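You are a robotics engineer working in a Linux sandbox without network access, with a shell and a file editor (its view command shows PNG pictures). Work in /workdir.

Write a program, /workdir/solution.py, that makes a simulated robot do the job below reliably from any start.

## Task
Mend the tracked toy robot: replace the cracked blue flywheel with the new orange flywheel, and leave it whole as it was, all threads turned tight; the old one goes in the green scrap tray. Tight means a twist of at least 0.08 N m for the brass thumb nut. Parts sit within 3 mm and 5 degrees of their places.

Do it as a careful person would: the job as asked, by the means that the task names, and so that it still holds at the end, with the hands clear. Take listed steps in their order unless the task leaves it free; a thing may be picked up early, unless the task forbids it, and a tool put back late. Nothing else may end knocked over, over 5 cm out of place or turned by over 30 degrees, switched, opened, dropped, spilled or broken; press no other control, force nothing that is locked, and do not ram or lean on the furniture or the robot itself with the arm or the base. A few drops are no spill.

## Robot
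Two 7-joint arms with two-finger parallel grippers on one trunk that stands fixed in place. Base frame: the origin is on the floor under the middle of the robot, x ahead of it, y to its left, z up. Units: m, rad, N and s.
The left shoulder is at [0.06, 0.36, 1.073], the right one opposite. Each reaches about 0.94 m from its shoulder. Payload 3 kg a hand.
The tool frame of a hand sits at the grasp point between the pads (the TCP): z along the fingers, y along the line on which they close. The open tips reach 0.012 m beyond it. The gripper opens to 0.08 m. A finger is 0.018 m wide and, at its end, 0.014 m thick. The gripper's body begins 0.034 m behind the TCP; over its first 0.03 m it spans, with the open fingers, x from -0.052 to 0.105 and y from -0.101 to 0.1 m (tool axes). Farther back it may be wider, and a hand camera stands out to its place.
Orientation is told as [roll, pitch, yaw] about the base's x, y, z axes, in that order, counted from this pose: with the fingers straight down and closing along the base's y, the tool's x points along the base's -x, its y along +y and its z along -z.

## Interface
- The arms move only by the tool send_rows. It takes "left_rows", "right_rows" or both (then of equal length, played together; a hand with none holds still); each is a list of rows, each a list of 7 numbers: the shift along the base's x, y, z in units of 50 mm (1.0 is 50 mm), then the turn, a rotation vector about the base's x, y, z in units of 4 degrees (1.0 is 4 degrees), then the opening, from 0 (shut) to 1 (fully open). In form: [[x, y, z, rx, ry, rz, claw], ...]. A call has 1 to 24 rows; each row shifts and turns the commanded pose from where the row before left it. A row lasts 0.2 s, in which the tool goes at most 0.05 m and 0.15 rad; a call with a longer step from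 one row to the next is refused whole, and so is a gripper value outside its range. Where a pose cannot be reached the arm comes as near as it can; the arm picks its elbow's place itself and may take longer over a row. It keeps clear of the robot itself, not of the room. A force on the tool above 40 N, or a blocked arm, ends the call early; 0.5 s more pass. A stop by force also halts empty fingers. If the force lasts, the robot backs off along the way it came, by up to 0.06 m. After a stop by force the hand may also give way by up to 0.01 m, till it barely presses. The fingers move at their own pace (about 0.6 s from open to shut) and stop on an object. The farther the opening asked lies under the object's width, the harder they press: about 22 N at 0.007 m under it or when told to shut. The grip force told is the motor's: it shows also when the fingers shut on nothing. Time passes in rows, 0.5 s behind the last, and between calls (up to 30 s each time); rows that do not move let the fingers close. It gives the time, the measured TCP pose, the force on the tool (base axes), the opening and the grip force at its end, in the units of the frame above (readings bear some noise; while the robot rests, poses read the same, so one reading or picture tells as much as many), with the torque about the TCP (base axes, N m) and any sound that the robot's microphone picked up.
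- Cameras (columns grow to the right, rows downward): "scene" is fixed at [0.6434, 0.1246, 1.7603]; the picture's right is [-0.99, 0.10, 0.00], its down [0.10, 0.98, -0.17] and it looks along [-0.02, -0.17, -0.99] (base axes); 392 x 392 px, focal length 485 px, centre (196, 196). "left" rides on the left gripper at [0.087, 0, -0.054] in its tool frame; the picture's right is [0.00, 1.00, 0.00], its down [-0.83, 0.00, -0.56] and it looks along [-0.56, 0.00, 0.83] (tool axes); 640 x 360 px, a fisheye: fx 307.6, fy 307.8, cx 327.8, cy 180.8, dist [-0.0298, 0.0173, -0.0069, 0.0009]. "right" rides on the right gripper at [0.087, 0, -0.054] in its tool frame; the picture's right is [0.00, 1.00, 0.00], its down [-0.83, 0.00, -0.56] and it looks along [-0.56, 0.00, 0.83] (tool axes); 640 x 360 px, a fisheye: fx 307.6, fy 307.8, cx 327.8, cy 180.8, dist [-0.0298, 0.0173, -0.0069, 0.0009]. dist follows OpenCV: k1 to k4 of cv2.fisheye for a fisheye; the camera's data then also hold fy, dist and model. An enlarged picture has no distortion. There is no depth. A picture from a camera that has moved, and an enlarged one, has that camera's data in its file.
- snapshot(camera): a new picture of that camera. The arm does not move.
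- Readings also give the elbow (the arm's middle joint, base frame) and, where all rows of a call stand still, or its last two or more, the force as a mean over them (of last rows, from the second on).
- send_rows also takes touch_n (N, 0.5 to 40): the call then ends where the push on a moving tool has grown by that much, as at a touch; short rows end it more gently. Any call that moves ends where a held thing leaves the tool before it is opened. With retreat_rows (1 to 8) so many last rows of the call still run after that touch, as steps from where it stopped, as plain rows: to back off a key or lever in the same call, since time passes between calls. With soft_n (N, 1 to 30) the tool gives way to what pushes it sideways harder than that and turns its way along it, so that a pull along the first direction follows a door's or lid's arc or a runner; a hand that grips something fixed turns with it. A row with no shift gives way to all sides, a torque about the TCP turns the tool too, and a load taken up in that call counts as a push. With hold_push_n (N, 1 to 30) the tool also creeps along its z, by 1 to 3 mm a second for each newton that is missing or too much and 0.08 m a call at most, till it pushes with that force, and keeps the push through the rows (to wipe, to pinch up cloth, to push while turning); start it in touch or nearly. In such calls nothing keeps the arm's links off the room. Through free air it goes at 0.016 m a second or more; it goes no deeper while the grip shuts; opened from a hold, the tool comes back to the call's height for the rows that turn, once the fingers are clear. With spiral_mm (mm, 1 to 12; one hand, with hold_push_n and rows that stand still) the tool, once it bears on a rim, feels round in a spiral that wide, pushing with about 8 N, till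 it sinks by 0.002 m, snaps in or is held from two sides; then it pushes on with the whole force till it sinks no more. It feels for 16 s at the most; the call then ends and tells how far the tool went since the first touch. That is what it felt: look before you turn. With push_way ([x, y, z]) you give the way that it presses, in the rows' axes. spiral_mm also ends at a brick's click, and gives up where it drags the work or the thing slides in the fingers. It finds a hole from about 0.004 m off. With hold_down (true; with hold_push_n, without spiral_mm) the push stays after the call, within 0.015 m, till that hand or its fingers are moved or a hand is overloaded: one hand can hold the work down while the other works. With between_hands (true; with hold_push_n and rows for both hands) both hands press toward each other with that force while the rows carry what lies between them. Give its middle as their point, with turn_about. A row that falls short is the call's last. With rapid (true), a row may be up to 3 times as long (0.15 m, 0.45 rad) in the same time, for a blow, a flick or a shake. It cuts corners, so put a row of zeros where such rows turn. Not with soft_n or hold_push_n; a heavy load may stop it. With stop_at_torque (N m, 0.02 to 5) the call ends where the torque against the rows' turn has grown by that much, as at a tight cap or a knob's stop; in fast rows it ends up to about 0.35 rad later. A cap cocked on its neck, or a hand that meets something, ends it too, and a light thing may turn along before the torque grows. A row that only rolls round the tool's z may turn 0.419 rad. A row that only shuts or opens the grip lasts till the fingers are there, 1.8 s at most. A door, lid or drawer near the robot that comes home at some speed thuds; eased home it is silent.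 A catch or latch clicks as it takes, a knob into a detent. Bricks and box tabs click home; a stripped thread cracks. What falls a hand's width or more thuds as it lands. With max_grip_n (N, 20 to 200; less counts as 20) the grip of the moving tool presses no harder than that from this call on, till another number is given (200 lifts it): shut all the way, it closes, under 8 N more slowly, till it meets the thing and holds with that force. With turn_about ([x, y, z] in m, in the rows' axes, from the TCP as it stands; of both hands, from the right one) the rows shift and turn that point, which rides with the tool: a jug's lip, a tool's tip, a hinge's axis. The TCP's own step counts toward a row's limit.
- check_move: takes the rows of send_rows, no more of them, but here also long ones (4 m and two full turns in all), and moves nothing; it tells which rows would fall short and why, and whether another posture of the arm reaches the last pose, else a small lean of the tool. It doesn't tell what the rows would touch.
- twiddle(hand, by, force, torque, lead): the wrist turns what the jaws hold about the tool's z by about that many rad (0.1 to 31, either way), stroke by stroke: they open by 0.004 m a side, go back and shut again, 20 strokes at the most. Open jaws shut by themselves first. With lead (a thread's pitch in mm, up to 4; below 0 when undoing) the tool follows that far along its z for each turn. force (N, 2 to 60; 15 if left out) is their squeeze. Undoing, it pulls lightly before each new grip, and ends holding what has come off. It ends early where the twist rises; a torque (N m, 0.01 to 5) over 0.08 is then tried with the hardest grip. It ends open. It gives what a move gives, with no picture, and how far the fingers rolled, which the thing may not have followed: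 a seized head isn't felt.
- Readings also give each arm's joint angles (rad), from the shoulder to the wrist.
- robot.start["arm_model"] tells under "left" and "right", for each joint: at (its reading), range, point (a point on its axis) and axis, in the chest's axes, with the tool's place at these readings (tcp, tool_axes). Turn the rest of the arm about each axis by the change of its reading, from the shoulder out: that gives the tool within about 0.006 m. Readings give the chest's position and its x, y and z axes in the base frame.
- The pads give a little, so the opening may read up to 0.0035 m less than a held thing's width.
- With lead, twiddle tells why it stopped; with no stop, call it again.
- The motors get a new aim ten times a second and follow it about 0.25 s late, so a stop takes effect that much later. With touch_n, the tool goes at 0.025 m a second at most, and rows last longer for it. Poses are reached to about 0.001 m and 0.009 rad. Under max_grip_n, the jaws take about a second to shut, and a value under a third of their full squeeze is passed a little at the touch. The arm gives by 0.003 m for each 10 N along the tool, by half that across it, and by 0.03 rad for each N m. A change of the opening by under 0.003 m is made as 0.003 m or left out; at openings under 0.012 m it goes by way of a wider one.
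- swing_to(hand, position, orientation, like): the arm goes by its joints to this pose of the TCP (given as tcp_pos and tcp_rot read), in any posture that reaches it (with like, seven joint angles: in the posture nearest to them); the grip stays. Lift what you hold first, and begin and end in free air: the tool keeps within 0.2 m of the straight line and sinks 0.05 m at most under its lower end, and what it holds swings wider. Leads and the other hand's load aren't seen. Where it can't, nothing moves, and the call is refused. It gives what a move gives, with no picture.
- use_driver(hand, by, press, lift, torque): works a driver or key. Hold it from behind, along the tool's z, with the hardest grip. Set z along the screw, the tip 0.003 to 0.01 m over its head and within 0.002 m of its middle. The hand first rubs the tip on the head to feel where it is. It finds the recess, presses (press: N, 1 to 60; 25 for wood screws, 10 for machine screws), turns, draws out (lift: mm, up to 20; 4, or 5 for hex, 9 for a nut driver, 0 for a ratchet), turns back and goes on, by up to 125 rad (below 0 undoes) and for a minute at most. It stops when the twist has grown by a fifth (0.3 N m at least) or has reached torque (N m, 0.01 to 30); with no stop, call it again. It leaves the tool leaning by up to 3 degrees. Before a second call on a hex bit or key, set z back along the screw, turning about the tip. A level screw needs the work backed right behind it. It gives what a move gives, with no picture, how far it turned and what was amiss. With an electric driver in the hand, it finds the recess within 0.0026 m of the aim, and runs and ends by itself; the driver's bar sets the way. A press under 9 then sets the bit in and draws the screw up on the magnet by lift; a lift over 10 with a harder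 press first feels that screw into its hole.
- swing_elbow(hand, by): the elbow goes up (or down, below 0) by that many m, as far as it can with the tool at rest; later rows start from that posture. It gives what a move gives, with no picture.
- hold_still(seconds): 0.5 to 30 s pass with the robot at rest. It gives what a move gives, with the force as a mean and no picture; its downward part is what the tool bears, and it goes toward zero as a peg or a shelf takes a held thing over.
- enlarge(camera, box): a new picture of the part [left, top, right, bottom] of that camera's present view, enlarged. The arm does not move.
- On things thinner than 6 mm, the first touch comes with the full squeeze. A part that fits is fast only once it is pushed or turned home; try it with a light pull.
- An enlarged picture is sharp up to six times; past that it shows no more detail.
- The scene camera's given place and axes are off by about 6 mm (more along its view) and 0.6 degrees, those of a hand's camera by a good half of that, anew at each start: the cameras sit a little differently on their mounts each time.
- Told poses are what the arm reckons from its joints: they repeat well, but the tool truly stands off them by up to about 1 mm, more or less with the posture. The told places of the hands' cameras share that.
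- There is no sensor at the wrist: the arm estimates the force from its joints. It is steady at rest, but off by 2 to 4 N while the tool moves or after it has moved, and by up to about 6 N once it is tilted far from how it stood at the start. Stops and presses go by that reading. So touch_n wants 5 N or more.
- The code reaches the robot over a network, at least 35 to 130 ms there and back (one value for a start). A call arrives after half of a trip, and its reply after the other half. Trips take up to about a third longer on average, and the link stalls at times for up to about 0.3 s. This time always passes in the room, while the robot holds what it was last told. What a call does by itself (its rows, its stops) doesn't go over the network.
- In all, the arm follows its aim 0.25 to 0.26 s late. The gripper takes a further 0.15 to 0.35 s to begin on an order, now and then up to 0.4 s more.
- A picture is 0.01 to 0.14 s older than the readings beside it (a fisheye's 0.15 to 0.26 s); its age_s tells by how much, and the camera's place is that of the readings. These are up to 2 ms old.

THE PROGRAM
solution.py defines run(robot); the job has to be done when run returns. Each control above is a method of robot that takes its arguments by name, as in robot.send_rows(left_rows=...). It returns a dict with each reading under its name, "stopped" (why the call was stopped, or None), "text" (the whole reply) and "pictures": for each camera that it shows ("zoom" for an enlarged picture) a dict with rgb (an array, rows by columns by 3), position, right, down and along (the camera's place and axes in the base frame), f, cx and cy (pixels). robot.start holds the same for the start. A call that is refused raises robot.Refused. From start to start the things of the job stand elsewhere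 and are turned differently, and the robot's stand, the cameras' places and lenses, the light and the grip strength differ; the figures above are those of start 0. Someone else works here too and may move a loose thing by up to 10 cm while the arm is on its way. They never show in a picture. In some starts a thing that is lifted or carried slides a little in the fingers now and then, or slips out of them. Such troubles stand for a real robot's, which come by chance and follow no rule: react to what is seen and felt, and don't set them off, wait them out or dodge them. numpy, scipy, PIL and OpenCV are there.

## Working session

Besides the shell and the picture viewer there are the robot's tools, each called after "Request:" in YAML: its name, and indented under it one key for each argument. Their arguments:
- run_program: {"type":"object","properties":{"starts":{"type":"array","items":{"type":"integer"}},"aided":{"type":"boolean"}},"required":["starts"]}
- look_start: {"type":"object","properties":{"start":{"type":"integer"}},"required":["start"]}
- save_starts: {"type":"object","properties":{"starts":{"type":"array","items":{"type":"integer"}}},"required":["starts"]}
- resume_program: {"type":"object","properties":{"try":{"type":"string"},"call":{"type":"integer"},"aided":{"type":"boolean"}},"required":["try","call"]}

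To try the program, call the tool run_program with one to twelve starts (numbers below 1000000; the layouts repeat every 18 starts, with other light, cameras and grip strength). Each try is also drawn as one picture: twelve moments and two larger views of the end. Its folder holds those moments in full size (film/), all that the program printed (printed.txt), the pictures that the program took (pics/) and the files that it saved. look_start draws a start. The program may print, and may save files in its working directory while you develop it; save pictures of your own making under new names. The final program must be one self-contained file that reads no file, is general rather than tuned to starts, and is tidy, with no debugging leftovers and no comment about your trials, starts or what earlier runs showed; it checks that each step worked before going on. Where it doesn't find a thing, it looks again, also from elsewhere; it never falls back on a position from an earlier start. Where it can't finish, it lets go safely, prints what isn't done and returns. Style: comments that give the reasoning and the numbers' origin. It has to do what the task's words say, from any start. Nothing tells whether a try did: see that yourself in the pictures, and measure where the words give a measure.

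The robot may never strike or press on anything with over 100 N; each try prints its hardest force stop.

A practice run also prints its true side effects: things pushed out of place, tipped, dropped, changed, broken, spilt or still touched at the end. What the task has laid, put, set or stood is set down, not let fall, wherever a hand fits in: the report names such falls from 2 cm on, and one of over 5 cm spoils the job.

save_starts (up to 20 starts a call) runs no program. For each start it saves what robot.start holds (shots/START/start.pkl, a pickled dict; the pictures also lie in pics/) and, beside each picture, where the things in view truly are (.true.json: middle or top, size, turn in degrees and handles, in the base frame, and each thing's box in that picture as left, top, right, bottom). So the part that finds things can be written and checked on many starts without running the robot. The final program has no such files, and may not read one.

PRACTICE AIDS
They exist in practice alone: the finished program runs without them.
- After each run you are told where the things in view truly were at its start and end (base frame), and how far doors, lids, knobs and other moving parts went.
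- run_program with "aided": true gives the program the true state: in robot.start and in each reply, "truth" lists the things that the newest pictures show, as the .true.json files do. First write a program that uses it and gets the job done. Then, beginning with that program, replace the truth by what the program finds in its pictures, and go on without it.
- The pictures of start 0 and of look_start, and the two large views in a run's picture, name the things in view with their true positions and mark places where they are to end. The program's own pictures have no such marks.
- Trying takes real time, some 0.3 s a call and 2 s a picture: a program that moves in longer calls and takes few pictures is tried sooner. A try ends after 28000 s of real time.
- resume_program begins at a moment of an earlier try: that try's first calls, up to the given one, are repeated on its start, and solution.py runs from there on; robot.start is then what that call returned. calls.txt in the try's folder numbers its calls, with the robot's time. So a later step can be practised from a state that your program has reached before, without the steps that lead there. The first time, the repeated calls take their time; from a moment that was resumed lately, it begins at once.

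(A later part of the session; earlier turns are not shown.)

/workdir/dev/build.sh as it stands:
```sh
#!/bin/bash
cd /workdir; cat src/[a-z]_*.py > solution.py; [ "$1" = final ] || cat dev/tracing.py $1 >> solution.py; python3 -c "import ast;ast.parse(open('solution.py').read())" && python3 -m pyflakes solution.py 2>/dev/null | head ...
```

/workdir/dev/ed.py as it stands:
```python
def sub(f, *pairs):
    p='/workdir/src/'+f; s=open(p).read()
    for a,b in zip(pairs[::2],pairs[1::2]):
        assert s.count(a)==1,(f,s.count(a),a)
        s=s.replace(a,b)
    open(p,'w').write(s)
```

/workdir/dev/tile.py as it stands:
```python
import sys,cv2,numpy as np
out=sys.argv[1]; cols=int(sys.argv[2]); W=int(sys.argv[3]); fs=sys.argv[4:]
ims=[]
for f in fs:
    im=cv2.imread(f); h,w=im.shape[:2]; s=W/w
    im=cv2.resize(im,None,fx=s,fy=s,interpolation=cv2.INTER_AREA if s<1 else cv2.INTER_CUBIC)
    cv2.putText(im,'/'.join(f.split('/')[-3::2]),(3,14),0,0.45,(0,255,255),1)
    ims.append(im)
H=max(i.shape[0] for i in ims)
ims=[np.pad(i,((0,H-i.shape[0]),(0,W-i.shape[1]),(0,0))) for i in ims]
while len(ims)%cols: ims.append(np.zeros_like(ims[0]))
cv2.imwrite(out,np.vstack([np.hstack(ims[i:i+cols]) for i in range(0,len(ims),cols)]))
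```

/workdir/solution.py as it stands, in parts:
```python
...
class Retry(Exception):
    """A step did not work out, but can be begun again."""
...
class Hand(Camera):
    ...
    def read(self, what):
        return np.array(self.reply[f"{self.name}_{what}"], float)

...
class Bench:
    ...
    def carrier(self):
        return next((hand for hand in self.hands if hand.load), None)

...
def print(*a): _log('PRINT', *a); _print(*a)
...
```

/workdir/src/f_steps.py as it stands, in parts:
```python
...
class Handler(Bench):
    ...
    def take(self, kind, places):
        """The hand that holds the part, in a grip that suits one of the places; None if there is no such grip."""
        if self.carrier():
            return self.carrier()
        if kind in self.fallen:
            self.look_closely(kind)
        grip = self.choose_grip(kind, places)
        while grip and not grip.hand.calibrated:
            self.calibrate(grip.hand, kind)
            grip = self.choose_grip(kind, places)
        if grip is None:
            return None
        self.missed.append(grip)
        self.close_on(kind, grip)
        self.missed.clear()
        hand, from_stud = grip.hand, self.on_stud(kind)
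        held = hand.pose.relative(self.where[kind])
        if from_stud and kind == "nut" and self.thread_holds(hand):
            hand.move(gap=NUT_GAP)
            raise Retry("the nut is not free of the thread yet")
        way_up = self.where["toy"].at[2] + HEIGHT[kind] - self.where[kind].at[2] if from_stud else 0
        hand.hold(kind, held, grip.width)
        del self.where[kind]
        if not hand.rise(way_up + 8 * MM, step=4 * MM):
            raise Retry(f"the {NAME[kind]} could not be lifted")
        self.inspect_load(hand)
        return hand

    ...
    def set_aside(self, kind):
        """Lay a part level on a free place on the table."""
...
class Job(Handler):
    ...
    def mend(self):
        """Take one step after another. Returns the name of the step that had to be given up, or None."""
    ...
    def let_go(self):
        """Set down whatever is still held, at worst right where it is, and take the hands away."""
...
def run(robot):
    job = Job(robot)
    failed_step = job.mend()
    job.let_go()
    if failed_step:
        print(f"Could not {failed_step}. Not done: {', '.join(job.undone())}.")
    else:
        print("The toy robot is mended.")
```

```bash
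cd /workdir; grep "stroke\|STOP\|FIRM\|PRINT\|loosen\|tighten" runs/071_start546/trace.txt | cut -c1-250; for r in runs/07[01]_*; do echo $r $(grep "stroke" $r/trace.txt | awk '{printf "%s/%s ", $6, $8}'); done
```

```text
  54.7   STOP left stopped in row 4 (left hand): the force on the tool changed by as much as w goal [ 0.5996  0.1428  0.8554  0.      0.     -1.2217  0.012 ] at [0.5994 0.1427 0.8829] F [-0.4  0.6  0.7] gap 0.0123
  57.5   loosen [-3.6329 1.1171]
  63.3     stroke -72 22 press 8.0 F 13
  63.3     FIRM moved True dragged -0.3
  68.8     stroke -80 22 press 9.2 F 12
  68.8     FIRM moved False dragged 6.6
  73.4     STOP left stopped in row 5 (left hand): the force on the tool passed its limit at 40  goal [ 0.5989  0.1453  0.862   0.      0.     -1.127   0.    ] at [0.599  0.1455 0.8686] F [-1.2  1.5  0.6] gap 0.0229
  74.7 PRINT Trying to take off the nut: the hand was stopped while it turned the nut.
  86.3   loosen [-3.6260 1.1740]
  92.3     stroke -70 22 press 10.6 F 15
  92.3     FIRM moved False dragged -0.1
  97.7     stroke -78 22 press 10.4 F 14
  97.7     FIRM moved True dragged -0.5
 103.4     stroke -85 22 press 11.3 F 18
 103.4     FIRM moved True dragged 0.2
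 108.8     stroke -93 22 press 9.6 F 16
 108.8     FIRM moved True dragged 0.3
 202.2       STOP left stopped in row 15 (left hand): the held thing left the tool; the commanded  goal [ 0.5984  0.0336  0.8278  0.0198  0.006  -0.9311  0.    ] at [0.5993 0.0343 0.8279] F [-1.  -0.3 -1. ] gap 0.0
 202.2 PRINT Trying to take off the nut: the left hand was stopped on its way.
 202.2   PRINT The thumb nut has slipped out of the fingers.
 237.0     STOP left stopped in row 9 (left hand): the force on the tool changed by as much as w goal [ 0.5887 -0.0817  0.8121 -0.0075 -0.0007 -2.2966  0.    ] at [ 0.5885 -0.0812  0.819 ] F [ 0.6 -0.7  0.6] gap 0.0459
 264.5   STOP left stopped in row 8 (left hand): the force on the tool changed by as much as w goal [ 0.604   0.1493  0.8536 -0.0042  0.0019 -1.9689  0.    ] at [0.6036 0.1491 0.8609] F [ 0.7 -0.9  1.1] gap 0.0469
 296.8   STOP left stopped in row 4 (left hand): the force on the tool changed by as much as w goal [ 0.6036  0.1495  0.8692 -0.0052  0.0014 -0.8895  0.    ] at [0.6031 0.1488 0.8769] F [ 0.1 -2.4  0.4] gap 0.0227
 299.3 tighten
 380.1   stroke -71 -22 press 9.3 F 16
 380.1   FIRM moved True dragged -0.0
 385.2   stroke -64 -22 press 9.0 F 14
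 385.2   FIRM moved True dragged 0.3
 390.7   stroke -56 -22 press 9.3 F 14
 390.7   FIRM moved True dragged 0.7
 396.1   stroke -49 -22 press 10.2 F 15
 396.1   FIRM moved True dragged 0.7
 401.1   stroke -71 -22 press 10.0 F 14
 401.1   FIRM moved True dragged -0.2
 406.6   stroke -64 -22 press 10.7 F 18
 406.6   FIRM moved True dragged -0.3
 412.3   stroke -56 -22 press 9.1 F 15
 412.3   FIRM moved True dragged 0.1
 417.4   stroke -49 -22 press 8.9 F 12
 417.4   FIRM moved True dragged 0.7
 422.2   stroke -71 -22 press 10.2 F 14
 422.2   FIRM moved False dragged 4.9
 427.7   stroke -64 -22 press 11.2 F 18
 427.7   FIRM moved False dragged -0.5
 433.2   stroke -56 -22 press 9.5 F 8
 433.2   FIRM moved False dragged 12.2
 447.3 PRINT The toy robot is mended.
runs/070_start540 8.0/12 9.2/15 9.1/16 8.7/14 9.5/14 10.5/15 10.3/17 9.2/13 10.4/15 10.6/16 10.2/14 10.8/14 11.5/13
runs/070_start541 8.0/15 8.2/16 8.0/14 8.3/16 7.9/16 7.3/14 7.7/16 7.3/15 7.4/17 6.6/13 7.5/15 7.3/13 8.4/12 -1.0/-1
runs/070_start542 8.0/16 7.6/18 6.5/14 6.7/18 6.0/14 6.6/14 7.0/17 6.2/13 7.1/18 6.1/15 6.0/13 6.9/17 6.0/8 -1.0/-0
runs/070_start543 8.0/15 8.2/13 9.4/17 8.1/14 9.0/15 9.2/14 9.8/18 8.3/16 7.9/12 9.1/15 9.4/12
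runs/070_start544 8.0/11 9.2/15 9.1/13 10.5/18 8.9/15 8.8/14 9.3/14 9.7/13 11.2/17 9.8/17 8.5/14 9.1/14 10.1/14
runs/070_start545 8.0/13 9.2/18 7.8/14 8.4/15 8.2/15 8.1/16 7.8/17 6.8/10 7.8/16 7.6/14 8.2/17 7.1/14 7.9/11 -1.0/0
runs/070_start546 8.0/9 9.2/12 10.6/14 11.4/14 11.5/5 11.5/14 11.5/14 11.5/16 10.8/17 9.7/16 9.2/13 10.3/16 10.0/15 10.2/16 9.7/11
runs/070_start547 8.0/12 9.2/15 9.1/14 10.0/13 11.4/15 11.1/14 11.5/14 11.5/16 10.8/15 11.1/16 10.6/17 9.1/14 10.1/12
runs/070_start548 8.0/9 9.2/13 10.6/17 9.3/15 9.4/13 10.8/15 10.8/16 9.8/18 8.4/17 7.5/11 8.6/12 9.9/13 11.4/17 10.2/12 -1.0/-1
runs/071_start546 8.0/13 9.2/12 10.6/15 10.4/14 11.3/18 9.6/16 9.3/16 9.0/14 9.3/14 10.2/15 10.0/14 10.7/18 9.1/15 8.9/12 10.2/14 11.2/18 9.5/8
runs/071_start549 8.0/8 9.2/14 9.9/15 9.7/13 11.2/14 11.5/15 11.4/16 11.1/16 10.6/15 10.6/15 10.9/15 11.1/15 11.0/9 -1.0/-1
runs/071_start550 8.0/14 8.3/14 9.2/14 9.5/14 10.2/16 9.6/15 9.7/15 9.9/16 9.3/16 9.0/14 9.9/16 9.6/13 11.0/13 -1.0/-1
runs/071_start551 8.0/12 9.2/18 7.9/15 7.7/15 7.8/15 7.6/17 6.7/14 7.4/16 6.7/14 7.3/18 6.2/10 7.2/8 -1.0/0
runs/071_start552 8.0/12 9.2/15 9.1/15 9.1/16 8.4/14 8.9/16 8.4/14 8.8/16 8.5/15 8.5/14 8.8/16 8.1/15 8.0/12 9.2/16
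runs/071_start553 8.0/13 9.1/17 7.9/13 9.1/13 10.4/16 9.6/14 10.2/17 8.9/18 7.6/13 8.7/14 9.1/18 7.8/15 7.7/16 7.1/13 8.2/13
runs/071_start554 8.0/15 8.0/15 7.8/12 9.0/15 9.1/17 7.8/16 7.2/14 7.6/16 7.1/14 7.8/17 7.1/14 7.7/11 8.9/15 9.1/17 -1.0/-3
runs/071_start555 8.0/13 9.1/13 10.4/16 9.8/15 9.6/17 8.3/17 7.5/13 8.6/15 8.8/12 10.1/16 9.6/16 8.8/11
runs/071_start556 8.0/13 9.2/13 10.6/20 9.0/13 10.1/13 11.4/15 11.5/22 9.8/14 10.6/15 10.4/15 10.1/14 10.8/20 9.2/16 8.5/12 9.8/16
runs/071_start557 8.0/12 9.2/15 9.2/14 9.9/13 11.3/17 9.8/17 8.9/13 9.9/15 10.1/16 9.6/15 9.6/14 10.5/16 -1.0/-2
```

```bash
cd /workdir; grep -H "passed its limit" runs/0[2-7]*/trace.txt | sed 's/the force on the tool passed its//' | cut -c1-230; ls runs/071_start546/film; grep -n "" runs/071_start546/calls.txt | sed -n 38,56p
```

```text
runs/029_start29/trace.txt: 336.8   STOP left stopped in row 2 (left hand):  limit at 40  goal [ 0.6066  0.0923  0.8616  0.      0.     -1.4641  0.    ] at [0.607  0.0919 0.8708] F [-1.7  0.3  1.3] gap 0.0228
runs/032_start30/trace.txt: 474.5 STOP right stopped in row 2 (right hand):  limit at 40 goal [ 0.6804 -0.012   0.8565  0.      0.      0.5088  0.    ] at [ 0.6802 -0.0124  0.8701] F [ 2.4 -0.2  1.9] gap 0.0232
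runs/033_start24/trace.txt: 398.2 STOP left stopped in row 2 (left hand):  limit at 44  goal [ 0.6014  0.1469  0.8588  0.      0.     -1.6218  0.    ] at [0.604  0.1475 0.8703] F [ 1.9 -0.5 -1.4] gap 0.0228
runs/043_start185/trace.txt: 352.9   STOP left stopped in row 2 (left hand):  limit at 40  goal [ 0.6471  0.0386  0.8626  0.      0.     -1.7697  0.    ] at [0.6484 0.0374 0.8706] F [ 1.6 -0.3 -0.8] gap 0.0226
runs/067_start375/trace.txt: 428.3     STOP left stopped in row 15 (left hand):  limit at 54 goal [ 0.7627  0.1494  0.8286 -0.0008  0.0024  0.5663  0.    ] at [0.7634 0.1177 0.8761] F [-1.8  1.   4.5] gap 0.0228
runs/067_start375/trace.txt: 429.8     STOP left stopped in row 5 (left hand):  limit at 58  goal [ 0.7627  0.1495  0.8286 -0.0008  0.0024  0.543   0.    ] at [0.7641 0.12   0.8755] F [-3.1  1.9  5.5] gap 0.0228
runs/067_start375/trace.txt: 451.5     STOP left stopped in row 14 (left hand):  limit at 49 goal [ 0.7177  0.0145  0.8286 -0.0008  0.0024  0.532   0.    ] at [0.7375 0.0493 0.8764] F [-0.5  0.2  0.9] gap 0.0228
runs/067_start375/trace.txt: 473.9     STOP left stopped in row 14 (left hand):  limit at 90 goal [ 0.7926  0.1347  0.8286 -0.0008  0.0024  0.1919  0.    ] at [0.7855 0.1178 0.8751] F [0.7 0.5 1.6] gap 0.0232
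runs/070_start546/trace.txt:  77.2     STOP left stopped in row 2 (left hand):  limit at 46  goal [ 0.5988  0.1448  0.8611  0.      0.     -1.258   0.    ] at [0.5994 0.1445 0.8705] F [ 0.7  0.8 -0.9] gap 0.0227
runs/071_start546/trace.txt:  73.4     STOP left stopped in row 5 (left hand):  limit at 40  goal [ 0.5989  0.1453  0.862   0.      0.     -1.127   0.    ] at [0.599  0.1455 0.8686] F [-1.2  1.5  0.6] gap 0.0229
00_0s.png
01_24s.png
02_53s.png
03_80s.png
04_101s.png
05_129s.png
06_166s.png
07_211s.png
08_247s.png
09_310s.png
10_385s.png
11_448s.png
38:38 57.5 s send_rows
39:39 57.5 s enlarge
40:40 57.8 s snapshot
41:41 60.4 s send_rows
42:42 61.7 s send_rows
43:43 63.3 s send_rows
44:44 63.3 s enlarge
45:45 63.7 s snapshot
46:46 66.0 s send_rows
47:47 67.5 s send_rows
48:48 68.8 s send_rows
49:49 68.9 s enlarge
50:50 69.2 s snapshot
51:51 71.5 s send_rows
52:52 73.4 s send_rows
53:53 74.7 s send_rows
54:54 76.1 s send_rows
55:55 79.8 s send_rows
56:56 82.1 s swing_to
```

```bash
cd /workdir; awk '$1>=57 && $1<=93' runs/071_start546/trace.txt | grep -v "find\|->" | cut -c1-200; python3 dev/tile.py /tmp/t.png 3 430 runs/071_start546/p022.png runs/071_start546/p024.png runs/071_start546/p026.png runs/071_start546/p027.png runs/071_start546/p028.png runs/071_start546/p029.png
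```

```text
  57.5   fit pic22 nut <[0.5992, 0.1425, 0.8709] yaw -2.0 tilt 0.0 s 0.88> off [-0.3, -0.2, -0.0]
  57.5   fit pic22 wheel <[0.5992, 0.1424, 0.8564] yaw 21.5 tilt 0.1 s 0.82> off [0.0, -0.1, -0.4]
  57.5   fit_flat pic23 toy <[0.5993, 0.1429, 0.8676] yaw -159.7 tilt 0.0 s 0.89> off [0.2, 0.4, -0.3]
  57.5   loosen [-3.6329 1.1171]
  63.3     stroke -72 22 press 8.0 F 13
  63.3     fit pic24 nut <[0.5985, 0.1445, 0.8712] yaw 3.5 tilt 0.0 s 0.85> off [-0.6, 2.1, 0.2]
  63.3     fit pic24 wheel <[0.5985, 0.1447, 0.8569] yaw 18.8 tilt 0.2 s 0.91> off [-0.1, 0.3, 0.5]
  63.3     fit_flat pic25 toy <[0.5988, 0.1441, 0.8675] yaw -160.1 tilt 0.0 s 0.92> off [0.2, -0.5, -0.3]
  63.3     FIRM moved True dragged -0.3
  68.8     stroke -80 22 press 9.2 F 12
  68.8     fit pic26 nut <[0.5989, 0.1453, 0.8711] yaw 8.6 tilt 0.0 s 0.86> off [0.4, 0.8, -0.2]
  68.8     fit pic26 wheel <[0.599, 0.1455, 0.8566] yaw 14.7 tilt 0.2 s 0.82> off [0.1, 0.0, -0.4]
  68.8     fit_flat pic27 toy <[0.599, 0.1456, 0.8674] yaw -153.5 tilt 0.0 s 0.93> off [0.0, 0.3, -0.4]
  68.8     FIRM moved False dragged 6.6
  73.4     STOP left stopped in row 5 (left hand): the force on the tool passed its limit at 40  goal [ 0.5989  0.1453  0.862   0.      0.     -1.127   0.    ] at [0.599  0.1455 0.8686] F [-1.2  1.5  
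  74.7 PRINT Trying to take off the nut: the hand was stopped while it turned the nut.
  74.7 back_off
  82.1   UNWIND left [-0.677 -0.733  0.429] [-0.185 -0.667  0.01 ] None
  82.1     fit_flat pic29 toy <[0.5985, 0.1474, 0.8679] yaw -151.5 tilt 0.0 s 0.60> off [-0.4, 2.1, 0.0]
  82.1     fit_flat pic tray <[0.5888, -0.0813, 0.8011] yaw 2.7 tilt 0.0 s 0.99> off [0.0, 0.1, 0.1]
  82.1     fit pic31 nut <[0.5987, 0.1464, 0.8707] yaw 2.1 tilt 1.1 s 0.83> off [-0.2, 1.1, -0.4]
  82.1     fit pic32 wheel <[0.5993, 0.1466, 0.8566] yaw 54.4 tilt 0.4 s 0.81> off [0.3, 1.1, 0.1]
  82.1     fit pic33 wheel <[0.5995, 0.2691, 0.8082] yaw 48.6 tilt 2.5 s 0.85> off [-0.2, -0.3, -3.9]
  82.1 STATE 62
  82.1 remove_nut
  86.3   fit pic34 nut <[0.599, 0.1464, 0.8713] yaw 1.9 tilt 0.1 s 0.90> off [0.3, -0.1, 0.4]
  86.3   fit pic34 wheel <[0.5997, 0.1466, 0.8567] yaw 53.1 tilt 0.2 s 0.77> off [0.1, -0.0, -0.1]
  86.3   fit_flat pic35 toy <[0.5989, 0.1465, 0.8676] yaw -153.5 tilt 0.0 s 0.89> off [0.1, -0.8, -0.3]
  86.3   loosen [-3.6260 1.1740]
  92.3     stroke -70 22 press 10.6 F 15
  92.3     fit pic36 nut <[0.5994, 0.1466, 0.8711] yaw 4.2 tilt 0.0 s 0.87> off [0.3, 0.3, -0.3]
  92.3     fit pic36 wheel <[0.6, 0.1468, 0.8565] yaw 54.1 tilt 0.2 s 0.94> off [-0.0, -0.0, -0.2]
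  92.3     fit_flat pic37 toy <[0.5994, 0.1471, 0.8674] yaw -153.6 tilt 0.0 s 0.90> off [0.3, -0.5, -0.5]
  92.3     FIRM moved False dragged -0.1
```

View /tmp/t.png

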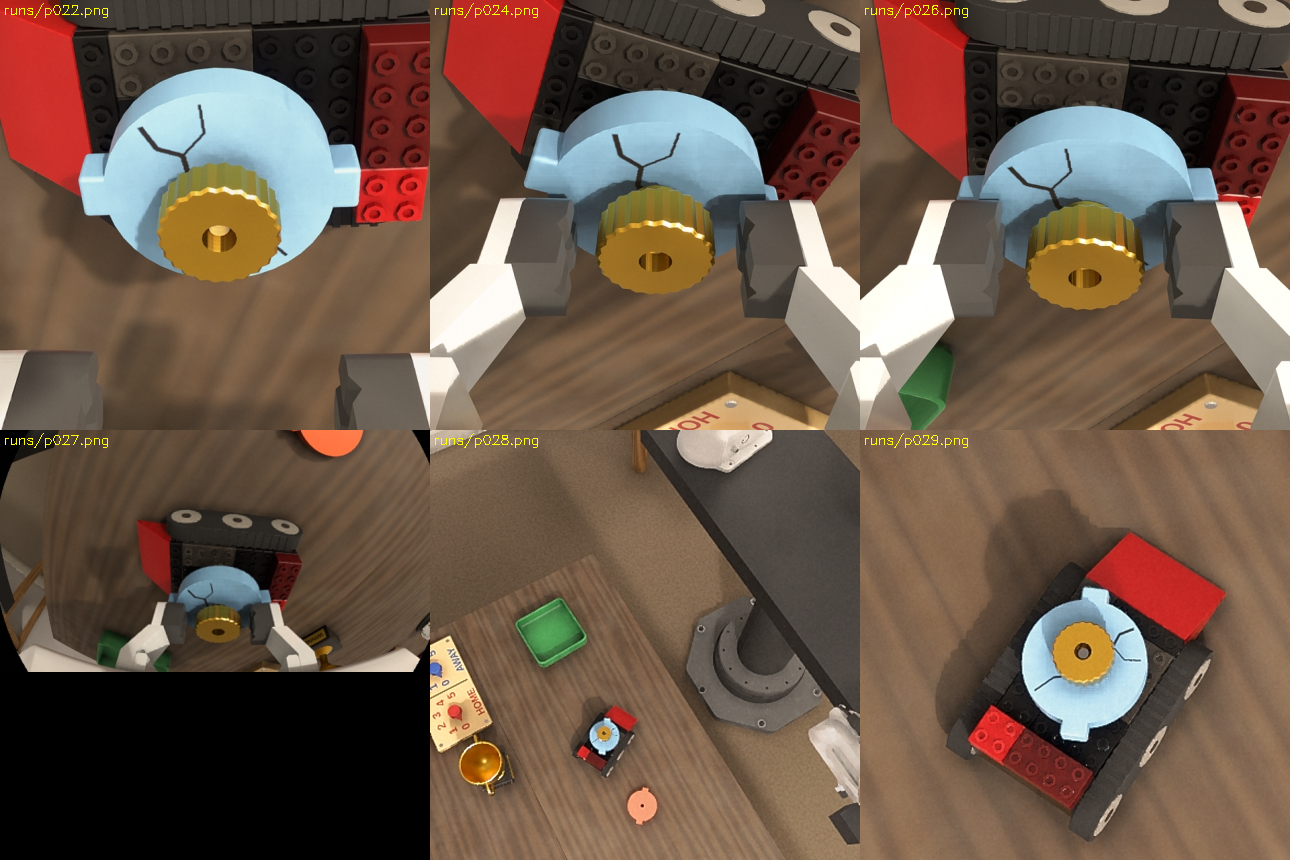

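```bash
cd /workdir; sed -n 230,450p src/b_vision.py; dev/build.sh final; grep -n -i "trial\|practice\|debug\|truth\|\bstarts\b\|earlier\|TODO\|open(\|imwrite\|pickle" solution.py; python3 - <<'EOF'
import re,ast,collections
s=open('/workdir/solution.py').read(); t=ast.parse(s)
names=[n.name for n in ast.walk(t) if isinstance(n,(ast.FunctionDef,ast.ClassDef))]+[x.id for n in t.body if isinstance(n,ast.Assign) for x in n.targets if isinstance(x,ast.Name)]
names+=[a.asname or a.name for n in t.body if isinstance(n,(ast.Import,ast.ImportFrom)) for a in n.names]
print('unused', [n for n in names if len(re.findall(r'\b'+n+r'\b',s))<2])
print('blank runs', [s[:m.start()].count('\n') for m in re.finditer(r'\n{4,}',s)], 'long', sum(len(l)>120 for l in s.split('\n')))
EOF
```

```text
    steps = np.arange(-round(reach / step), round(reach / step) + 1) * step
    # One step in depth changes the thing's apparent size by one step across.
    stride = np.linalg.norm(sight) * step / model.size
    depths = np.arange(-round(depth / stride), round(depth / stride) + 1) * stride
    grid = np.array([(a, b, d) for a in steps for b in steps for d in depths if np.hypot(a, b) < reach + step])
    shifts = grid @ [across, unit(np.cross(sight, across)), unit(sight)]
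    points, tangents = model.seen(guess, view, spun)
    scores = agreement(view, points[::2] + shifts[:, None], tangents[::2], step)
    return Pose(guess.at + shifts[scores.argmax()], guess.axes, scores.max())


def best_spin(view, model, guess):
    """Try the turns about the thing's axis, in steps that move its rim by a fraction of its features."""
    step = min(model.period / 12, 1 * MM / model.size)
    angles = np.arange(-model.period / 2, model.period / 2, step)
    poses = [Pose(guess.at, guess.axes @ rotation(angle * UP)) for angle in angles]
    return max(poses, key=lambda pose: agreement(view, *model.seen(pose, view), step * model.size))


def nearest_edges(image, pixels, normals, reach):
    """Along each normal, the offset (to a fraction of a pixel) and the weight of the likeliest edge."""
    offsets = np.arange(-reach - 1, reach + 1.01, 0.5)
    lines = (pixels[:, None] + offsets[:, None] * normals[:, None]).astype(np.float32)
    profile = cv2.remap(image, lines[..., 0], lines[..., 1], cv2.INTER_CUBIC, borderMode=cv2.BORDER_REPLICATE)
    slope = np.linalg.norm(profile[:, 2:] - profile[:, :-2], axis=2)
    before, here, after, offsets = slope[:, :-2], slope[:, 1:-1], slope[:, 2:], offsets[2:-2]
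    peaks = (here >= before) & (here > after)
    best = np.arange(len(pixels)), (peaks * np.sqrt(here) * np.exp(-0.5 * (offsets / reach) ** 2)).argmax(1)
    before, here, after = before[best], here[best], after[best]
    fraction = np.clip((before - after) / np.minimum(before - 2 * here + after, -1e-6), -2, 2) / 4
    return offsets[best[1]] + fraction, peaks[best] * here ** 2 / (here ** 2 + 9)


def refine(view, model, guess, give, reaches, spun=True):
    """Pull the model onto the edges, looking for them within each of `reaches` (mm) in turn.
    `give` is how far the guess may be off: three shifts in base axes and three turns in its own."""
    image = cv2.GaussianBlur(view.rgb.astype(np.float32), (0, 0), 1)
    per_mm = view.pixels_per_metre(guess.at) * MM
    stiffness = np.array(give, float) ** -2
    change, pose = np.zeros(6), guess

    def changed(by):
        return Pose(guess.at + by[:3], guess.axes @ rotation(by[3:]))

    for reach in np.maximum(1.5, per_mm * np.array(reaches)):
        points, tangents = model.seen(pose, view, spun)
        pixels, normals = view.edge_normals(points, tangents)
        shown = view.shows(pixels)
        if shown.sum() < 20:
            return Pose(guess.at, guess.axes)
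        pixels, normals, local = pixels[shown], normals[shown], (points[shown] - pose.at) @ pose.axes
        offsets, weights = nearest_edges(image, pixels, normals, reach)

        def misses(by):
            return ((view.project(changed(by).points(local)) - pixels) * normals).sum(1) - offsets

        for _ in range(4):
            miss = misses(change)
            slopes = np.array([misses(change + 1e-6 * axis) - miss for axis in np.eye(6)]) / 1e-6
            trust = weights / (1 + (miss / (0.3 * reach)) ** 2) ** 2 / (0.6 * reach) ** 2
            change = change - np.linalg.solve((slopes * trust) @ slopes.T + np.diag(stiffness),
                                              (slopes * trust) @ miss + stiffness * change)
        pose = changed(change)
    met = abs(misses(change)) < max(0.8, model.tolerance / MM * per_mm)
    pose.share = (weights * met).sum() / max(len(met), 0.5 * len(points))
    return pose


def fit(view, model, guess, reach, depth, lean=0.05):
    """The pose of a round thing near the guess. Its tilt may differ from the guess's by about `lean`."""
    step = max(model.size / 24, reach / 22)
    loose = [max(5 * MM, depth / 2)] * 3 + [lean, lean]
    reaches = np.array([1, 0.6, 0.4, 0.3, 0.3]) * (0.8 if model.size > 20 * MM else 0.5)
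    poses = []
    # A chamfer's bright edge can pass for the rim at another distance, so a doubtful fit is made
    # once more, beginning at the distance expected.
    for depths in (depth, 0):
        pose = best_shift(view, model, guess, reach, depths, step)
        pose = refine(view, model, pose, loose + [0.001], (1.4 * step / MM, 0.7 * step / MM), spun=False)
        if model.period:
            pose = best_spin(view, model, pose)
        poses.append(refine(view, model, pose, loose + [0.2 if model.period else 0.001], reaches))
        if poses[0].share > 0.8:
            break
    return max(poses, key=lambda pose: pose.share)


def attitudes(kind, middle, count):
    """A part's poses about its middle, spaced `count` to a turn. A wheel is the same from both sides."""
    for tilt in np.arange(count // (2 if kind == "nut" else 4) + 1) * TURN / count:
        for way in np.linspace(0, TURN, max(1, round(count * np.sin(tilt))), endpoint=False):
            axes = rotation(tilt * heading(way))
            yield Pose(middle + HEIGHT[kind] / 2 * axes[:, 2], axes)


def fit_brass(view, middle, reach):
    """The poses in which the nut would best fill the brass-coloured patch near `middle`. From the side,
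    its teeth make so many edges that a search by edges alone goes astray."""
    scale, brass = view.pixels_per_metre(middle), view.brass()
    pixels = np.argwhere(brass)[:, ::-1]
    patches = view.sample(label(brass)[0], pixels)
    near = np.linalg.norm(pixels - view.project(middle), axis=1) < (reach + RADIUS["nut"]) * scale
    if not near.any():
        return []
    ways = heading(np.arange(32) * TURN / 32)[:, :2].T
    extents = (pixels[patches == np.bincount(patches[near]).argmax()] @ ways).max(0)
    corners = MM * np.vstack([ring(*size, 24)[:, :3] for size in ((11.2, 0), (11.8, -0.6), (11.8, -8.4), (6.5, -14))])
    found = {}
    for start in attitudes("nut", middle, 8):
        def changed(by):
            return Pose(start.at + by[:3], start.axes @ rotation([*by[3:], 0]))

        result = least_squares(lambda by: ((view.project(changed(by).points(corners)) @ ways).max(0) - extents) / scale,
                               np.zeros(5), method="lm", max_nfev=120)
        pose = changed(result.x)
        if result.fun.std() < 0.8 * MM and all(pose.relative(other).tilt > 0.1 for other in found):
            found[pose] = result.cost
    return sorted(found, key=found.get)[:5]


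def fit_tumbled(view, kind, middle, reach, depth):
    """The pose of a part that may lie any way up: try attitudes 18 degrees apart and fit the best few."""
    def merit(pose):
        """Some attitude or other matches stray edges too easily, so more is asked for."""
        if kind != "nut":
            # Within 20 degrees of edge-on, a wheel is only two lines, like the edge of any board.
            return pose.share * (abs(unit(view.eye - pose.at) @ pose.axes[:, 2]) > 0.35)
        head = pose.points(-5 * MM * UP)
        inside, outside = (view.sample(brass, view.project(head + ring(radius, 0, 24)[:, :3] @ view.axes)).mean()
                           for radius in (5 * MM, 17 * MM))
        return pose.share * (inside > 0.6 and outside < 0.1)

    model, brass = MODEL[kind], view.brass()
    guesses = sorted((best_shift(view, model, guess, reach, depth, model.size / 9)
                      for guess in attitudes(kind, middle, 20)), key=merit)[-5:]
    poses = [fit(view, model, guess, 3 * MM, min(depth, 20 * MM), lean=0.2) for guess in guesses]
    if kind == "nut":
        poses += [fit(view, model, guess, 1 * MM, 0, lean=0.1) for guess in fit_brass(view, middle, reach)
                  if np.linalg.norm(guess.at - middle) < reach + 2 * depth]
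    best = max(poses, key=merit)
    return Pose(best.at, best.axes, merit(best))


def fit_flat(view, model, guess, reach, spin):
    """The pose of the toy or the tray, which stand level at a known height."""
    step = max(1.5 * MM, reach / 8)
    turns = np.arange(-round(spin * model.size / step), round(spin * model.size / step) + 1) * step / model.size
    pose = max((best_shift(view, model, upright(guess.at, guess.yaw + turn), reach, 0, step, True)
                for turn in turns), key=lambda found: found.share)
    pose.at = view.at_height(pose.at, guess.at[2])
    give = [max(reach, 0.3 * MM)] * 2 + [0.5 * MM, 0.001, 0.001, 0.2]
    return refine(view, model, pose, give, (1.5 * step / MM, 2, 1.2, 1))


def colour_fits(view, kind, pose):
    """Whether a part has its colour. Side and bore are included: they keep it best when the top glares.
    In all lights, log red/blue is under 0.05 on most of the blue wheel and over 0.2 on the others."""
    body = np.vstack([ring(share * RADIUS[kind], -drop * HEIGHT[kind], 24)[:, :3]
                      for share, drop in ((0.08, 0), (0.7, 0), (0.9, 0), (0.97, 0.3), (0.97, 0.5))])
    red, _, blue = view.sample(view.rgb, view.project(pose.points(body))).astype(float).T + 8
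    return (np.median(np.log(red / blue)) < 0.13) == (kind == "old")


def candidates(view, kind, level, count):
    """The likeliest places of a thing in a wide picture, from a plan of it drawn at that level."""
    cell = 1.5 * MM
    plan = np.stack(np.broadcast_arrays(np.arange(0.3, 1.2, cell), np.arange(-0.6, 0.7, cell)[:, None], level), -1)
    pixels = view.project(plan).astype(np.float32)
    steep = apart(plan, view.eye) < 1.5 * (view.eye[2] - level)     # seen any flatter, all shapes are alike
    shown = cv2.erode((view.shows(pixels) & steep).astype(np.uint8), np.ones((3, 3))).astype(np.float32)

    def drawn(image):
        return cv2.remap(image, pixels[..., 0], pixels[..., 1], cv2.INTER_LINEAR, borderMode=cv2.BORDER_REPLICATE)

    def mean_over(image, mask):
        return cv2.filter2D(image * shown, -1, (mask / abs(mask).sum()).astype(np.float32))

    redness, warmth, light = np.moveaxis(drawn(view.tints()), 2, 0)
    side = np.arange(-round(1.2 * SPAN[kind] / cell), round(1.2 * SPAN[kind] / cell) + 1) * cell / MM
    x, y = np.meshgrid(side, side)
    if kind in RADIUS:
        # A round outline, with more of the part's colour inside it than round it. The orange top
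        # can be as pale as the table, but is then brighter.
        colour = np.clip({"old": -(redness + warmth) / 0.6, "nut": warmth / 0.6,
                          "new": np.minimum(redness / 0.15 + 1, redness / 0.5 + light / 0.5)}[kind], 0, 1)
        away, angle = np.hypot(x, y) * MM / RADIUS[kind], 2 * np.arctan2(y, x)
        outline = np.exp(-0.5 * ((away - 1) * RADIUS[kind] / cell) ** 2)
        field = direction_field(drawn(view.rgb), 1)
        scores = (mean_over(field[..., 0], outline * np.cos(angle)) + mean_over(field[..., 1], outline * np.sin(angle))
                  + mean_over(colour, (away > 0.5) & (away < 0.9)) - mean_over(colour, (away > 1.2) & (away < 1.45)))
        yaws = np.zeros_like(scores)
    else:
        colour = np.clip(redness / 0.5 - 0.6 if kind == "toy" else np.minimum(-redness / 0.2 - 1, warmth / 0.1), 0, 1)
        turns, sheets = np.arange(0, MODEL[kind].period, TURN / 36), []
        for turn in turns:
            u, v = x * np.cos(turn) + y * np.sin(turn), y * np.cos(turn) - x * np.sin(turn)
            if kind == "toy":
                patches = (abs(v) < 24) & ((abs(u - 47) < 15) | (abs(u + 40) < 8))
                rest = (abs(v) < 36) & (abs(u - 7) < 66) & ~patches & (np.hypot(u, v) > 34)
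            else:
                edge = np.maximum(abs(u), abs(v))
                patches, rest = (edge > 35) & (edge < 49), (edge > 53) & (edge < 62)
            sheets.append(mean_over(colour, patches) - mean_over(colour, rest))
        scores, yaws = np.max(sheets, 0), turns[np.argmax(sheets, 0)]
    found = []
    for _ in range(count):
        best = np.unravel_index(scores.argmax(), scores.shape)
        if scores[best] < 0.25:
            break
        found.append(upright(plan[best], yaws[best]))
        scores[apart(plan, plan[best]) < SPAN[kind]] = 0
    return found


1950 solution.py
7:colour out of a part, but not its outline. Every step starts from a fresh look and ends with a
unused []
blank runs [556] long 0
```

```bash
cd /workdir; cat > /tmp/e.py <<'EOF'
exec(open('dev/ed.py').read())
sub('f_steps.py', '''        if self.carrier():
            return self.carrier()
        if kind in self.fallen:
''', '''        if self.carrier():
            if self.carrier().load == kind:
                return self.carrier()
            self.set_aside(self.carrier().load)
            raise Retry("another part had to be laid down first")
        if kind in self.fallen:
''', '''    failed_step = job.mend()
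    job.let_go()
''', '''    try:
        failed_step = job.mend()
    finally:
        job.let_go()
''')
s=open('src/b_vision.py').read().rstrip('\n')+'\n'; open('src/b_vision.py','w').write(s)
EOF
python3 /tmp/e.py; dev/build.sh final; python3 - <<'EOF'
import re
s=open('/workdir/solution.py').read()
print([s[:m.start()].count('\n') for m in re.finditer(r'\n{4,}',s)], [repr(s[m.start()-4:m.start()]) for m in re.finditer(r'# -----',s)])
EOF
tail -14 solution.py; cp solution.py dev/solution_072.py
```

```text
1953 solution.py
[] ["')\\n\\n\\n'", "'}\\n\\n\\n'", "'d\\n\\n\\n'", "'s\\n\\n\\n'", "')\\n\\n\\n'", "'e\\n\\n\\n'", "')\\n\\n\\n'"]
                "the nut tightened on it": self.tight, "the finished toy checked": self.checked}
        return [goal for goal in done if not done[goal]]


def run(robot):
    job = Job(robot)
    try:
        failed_step = job.mend()
    finally:
        job.let_go()
    if failed_step:
        print(f"Could not {failed_step}. Not done: {', '.join(job.undone())}.")
    else:
        print("The toy robot is mended.")
```

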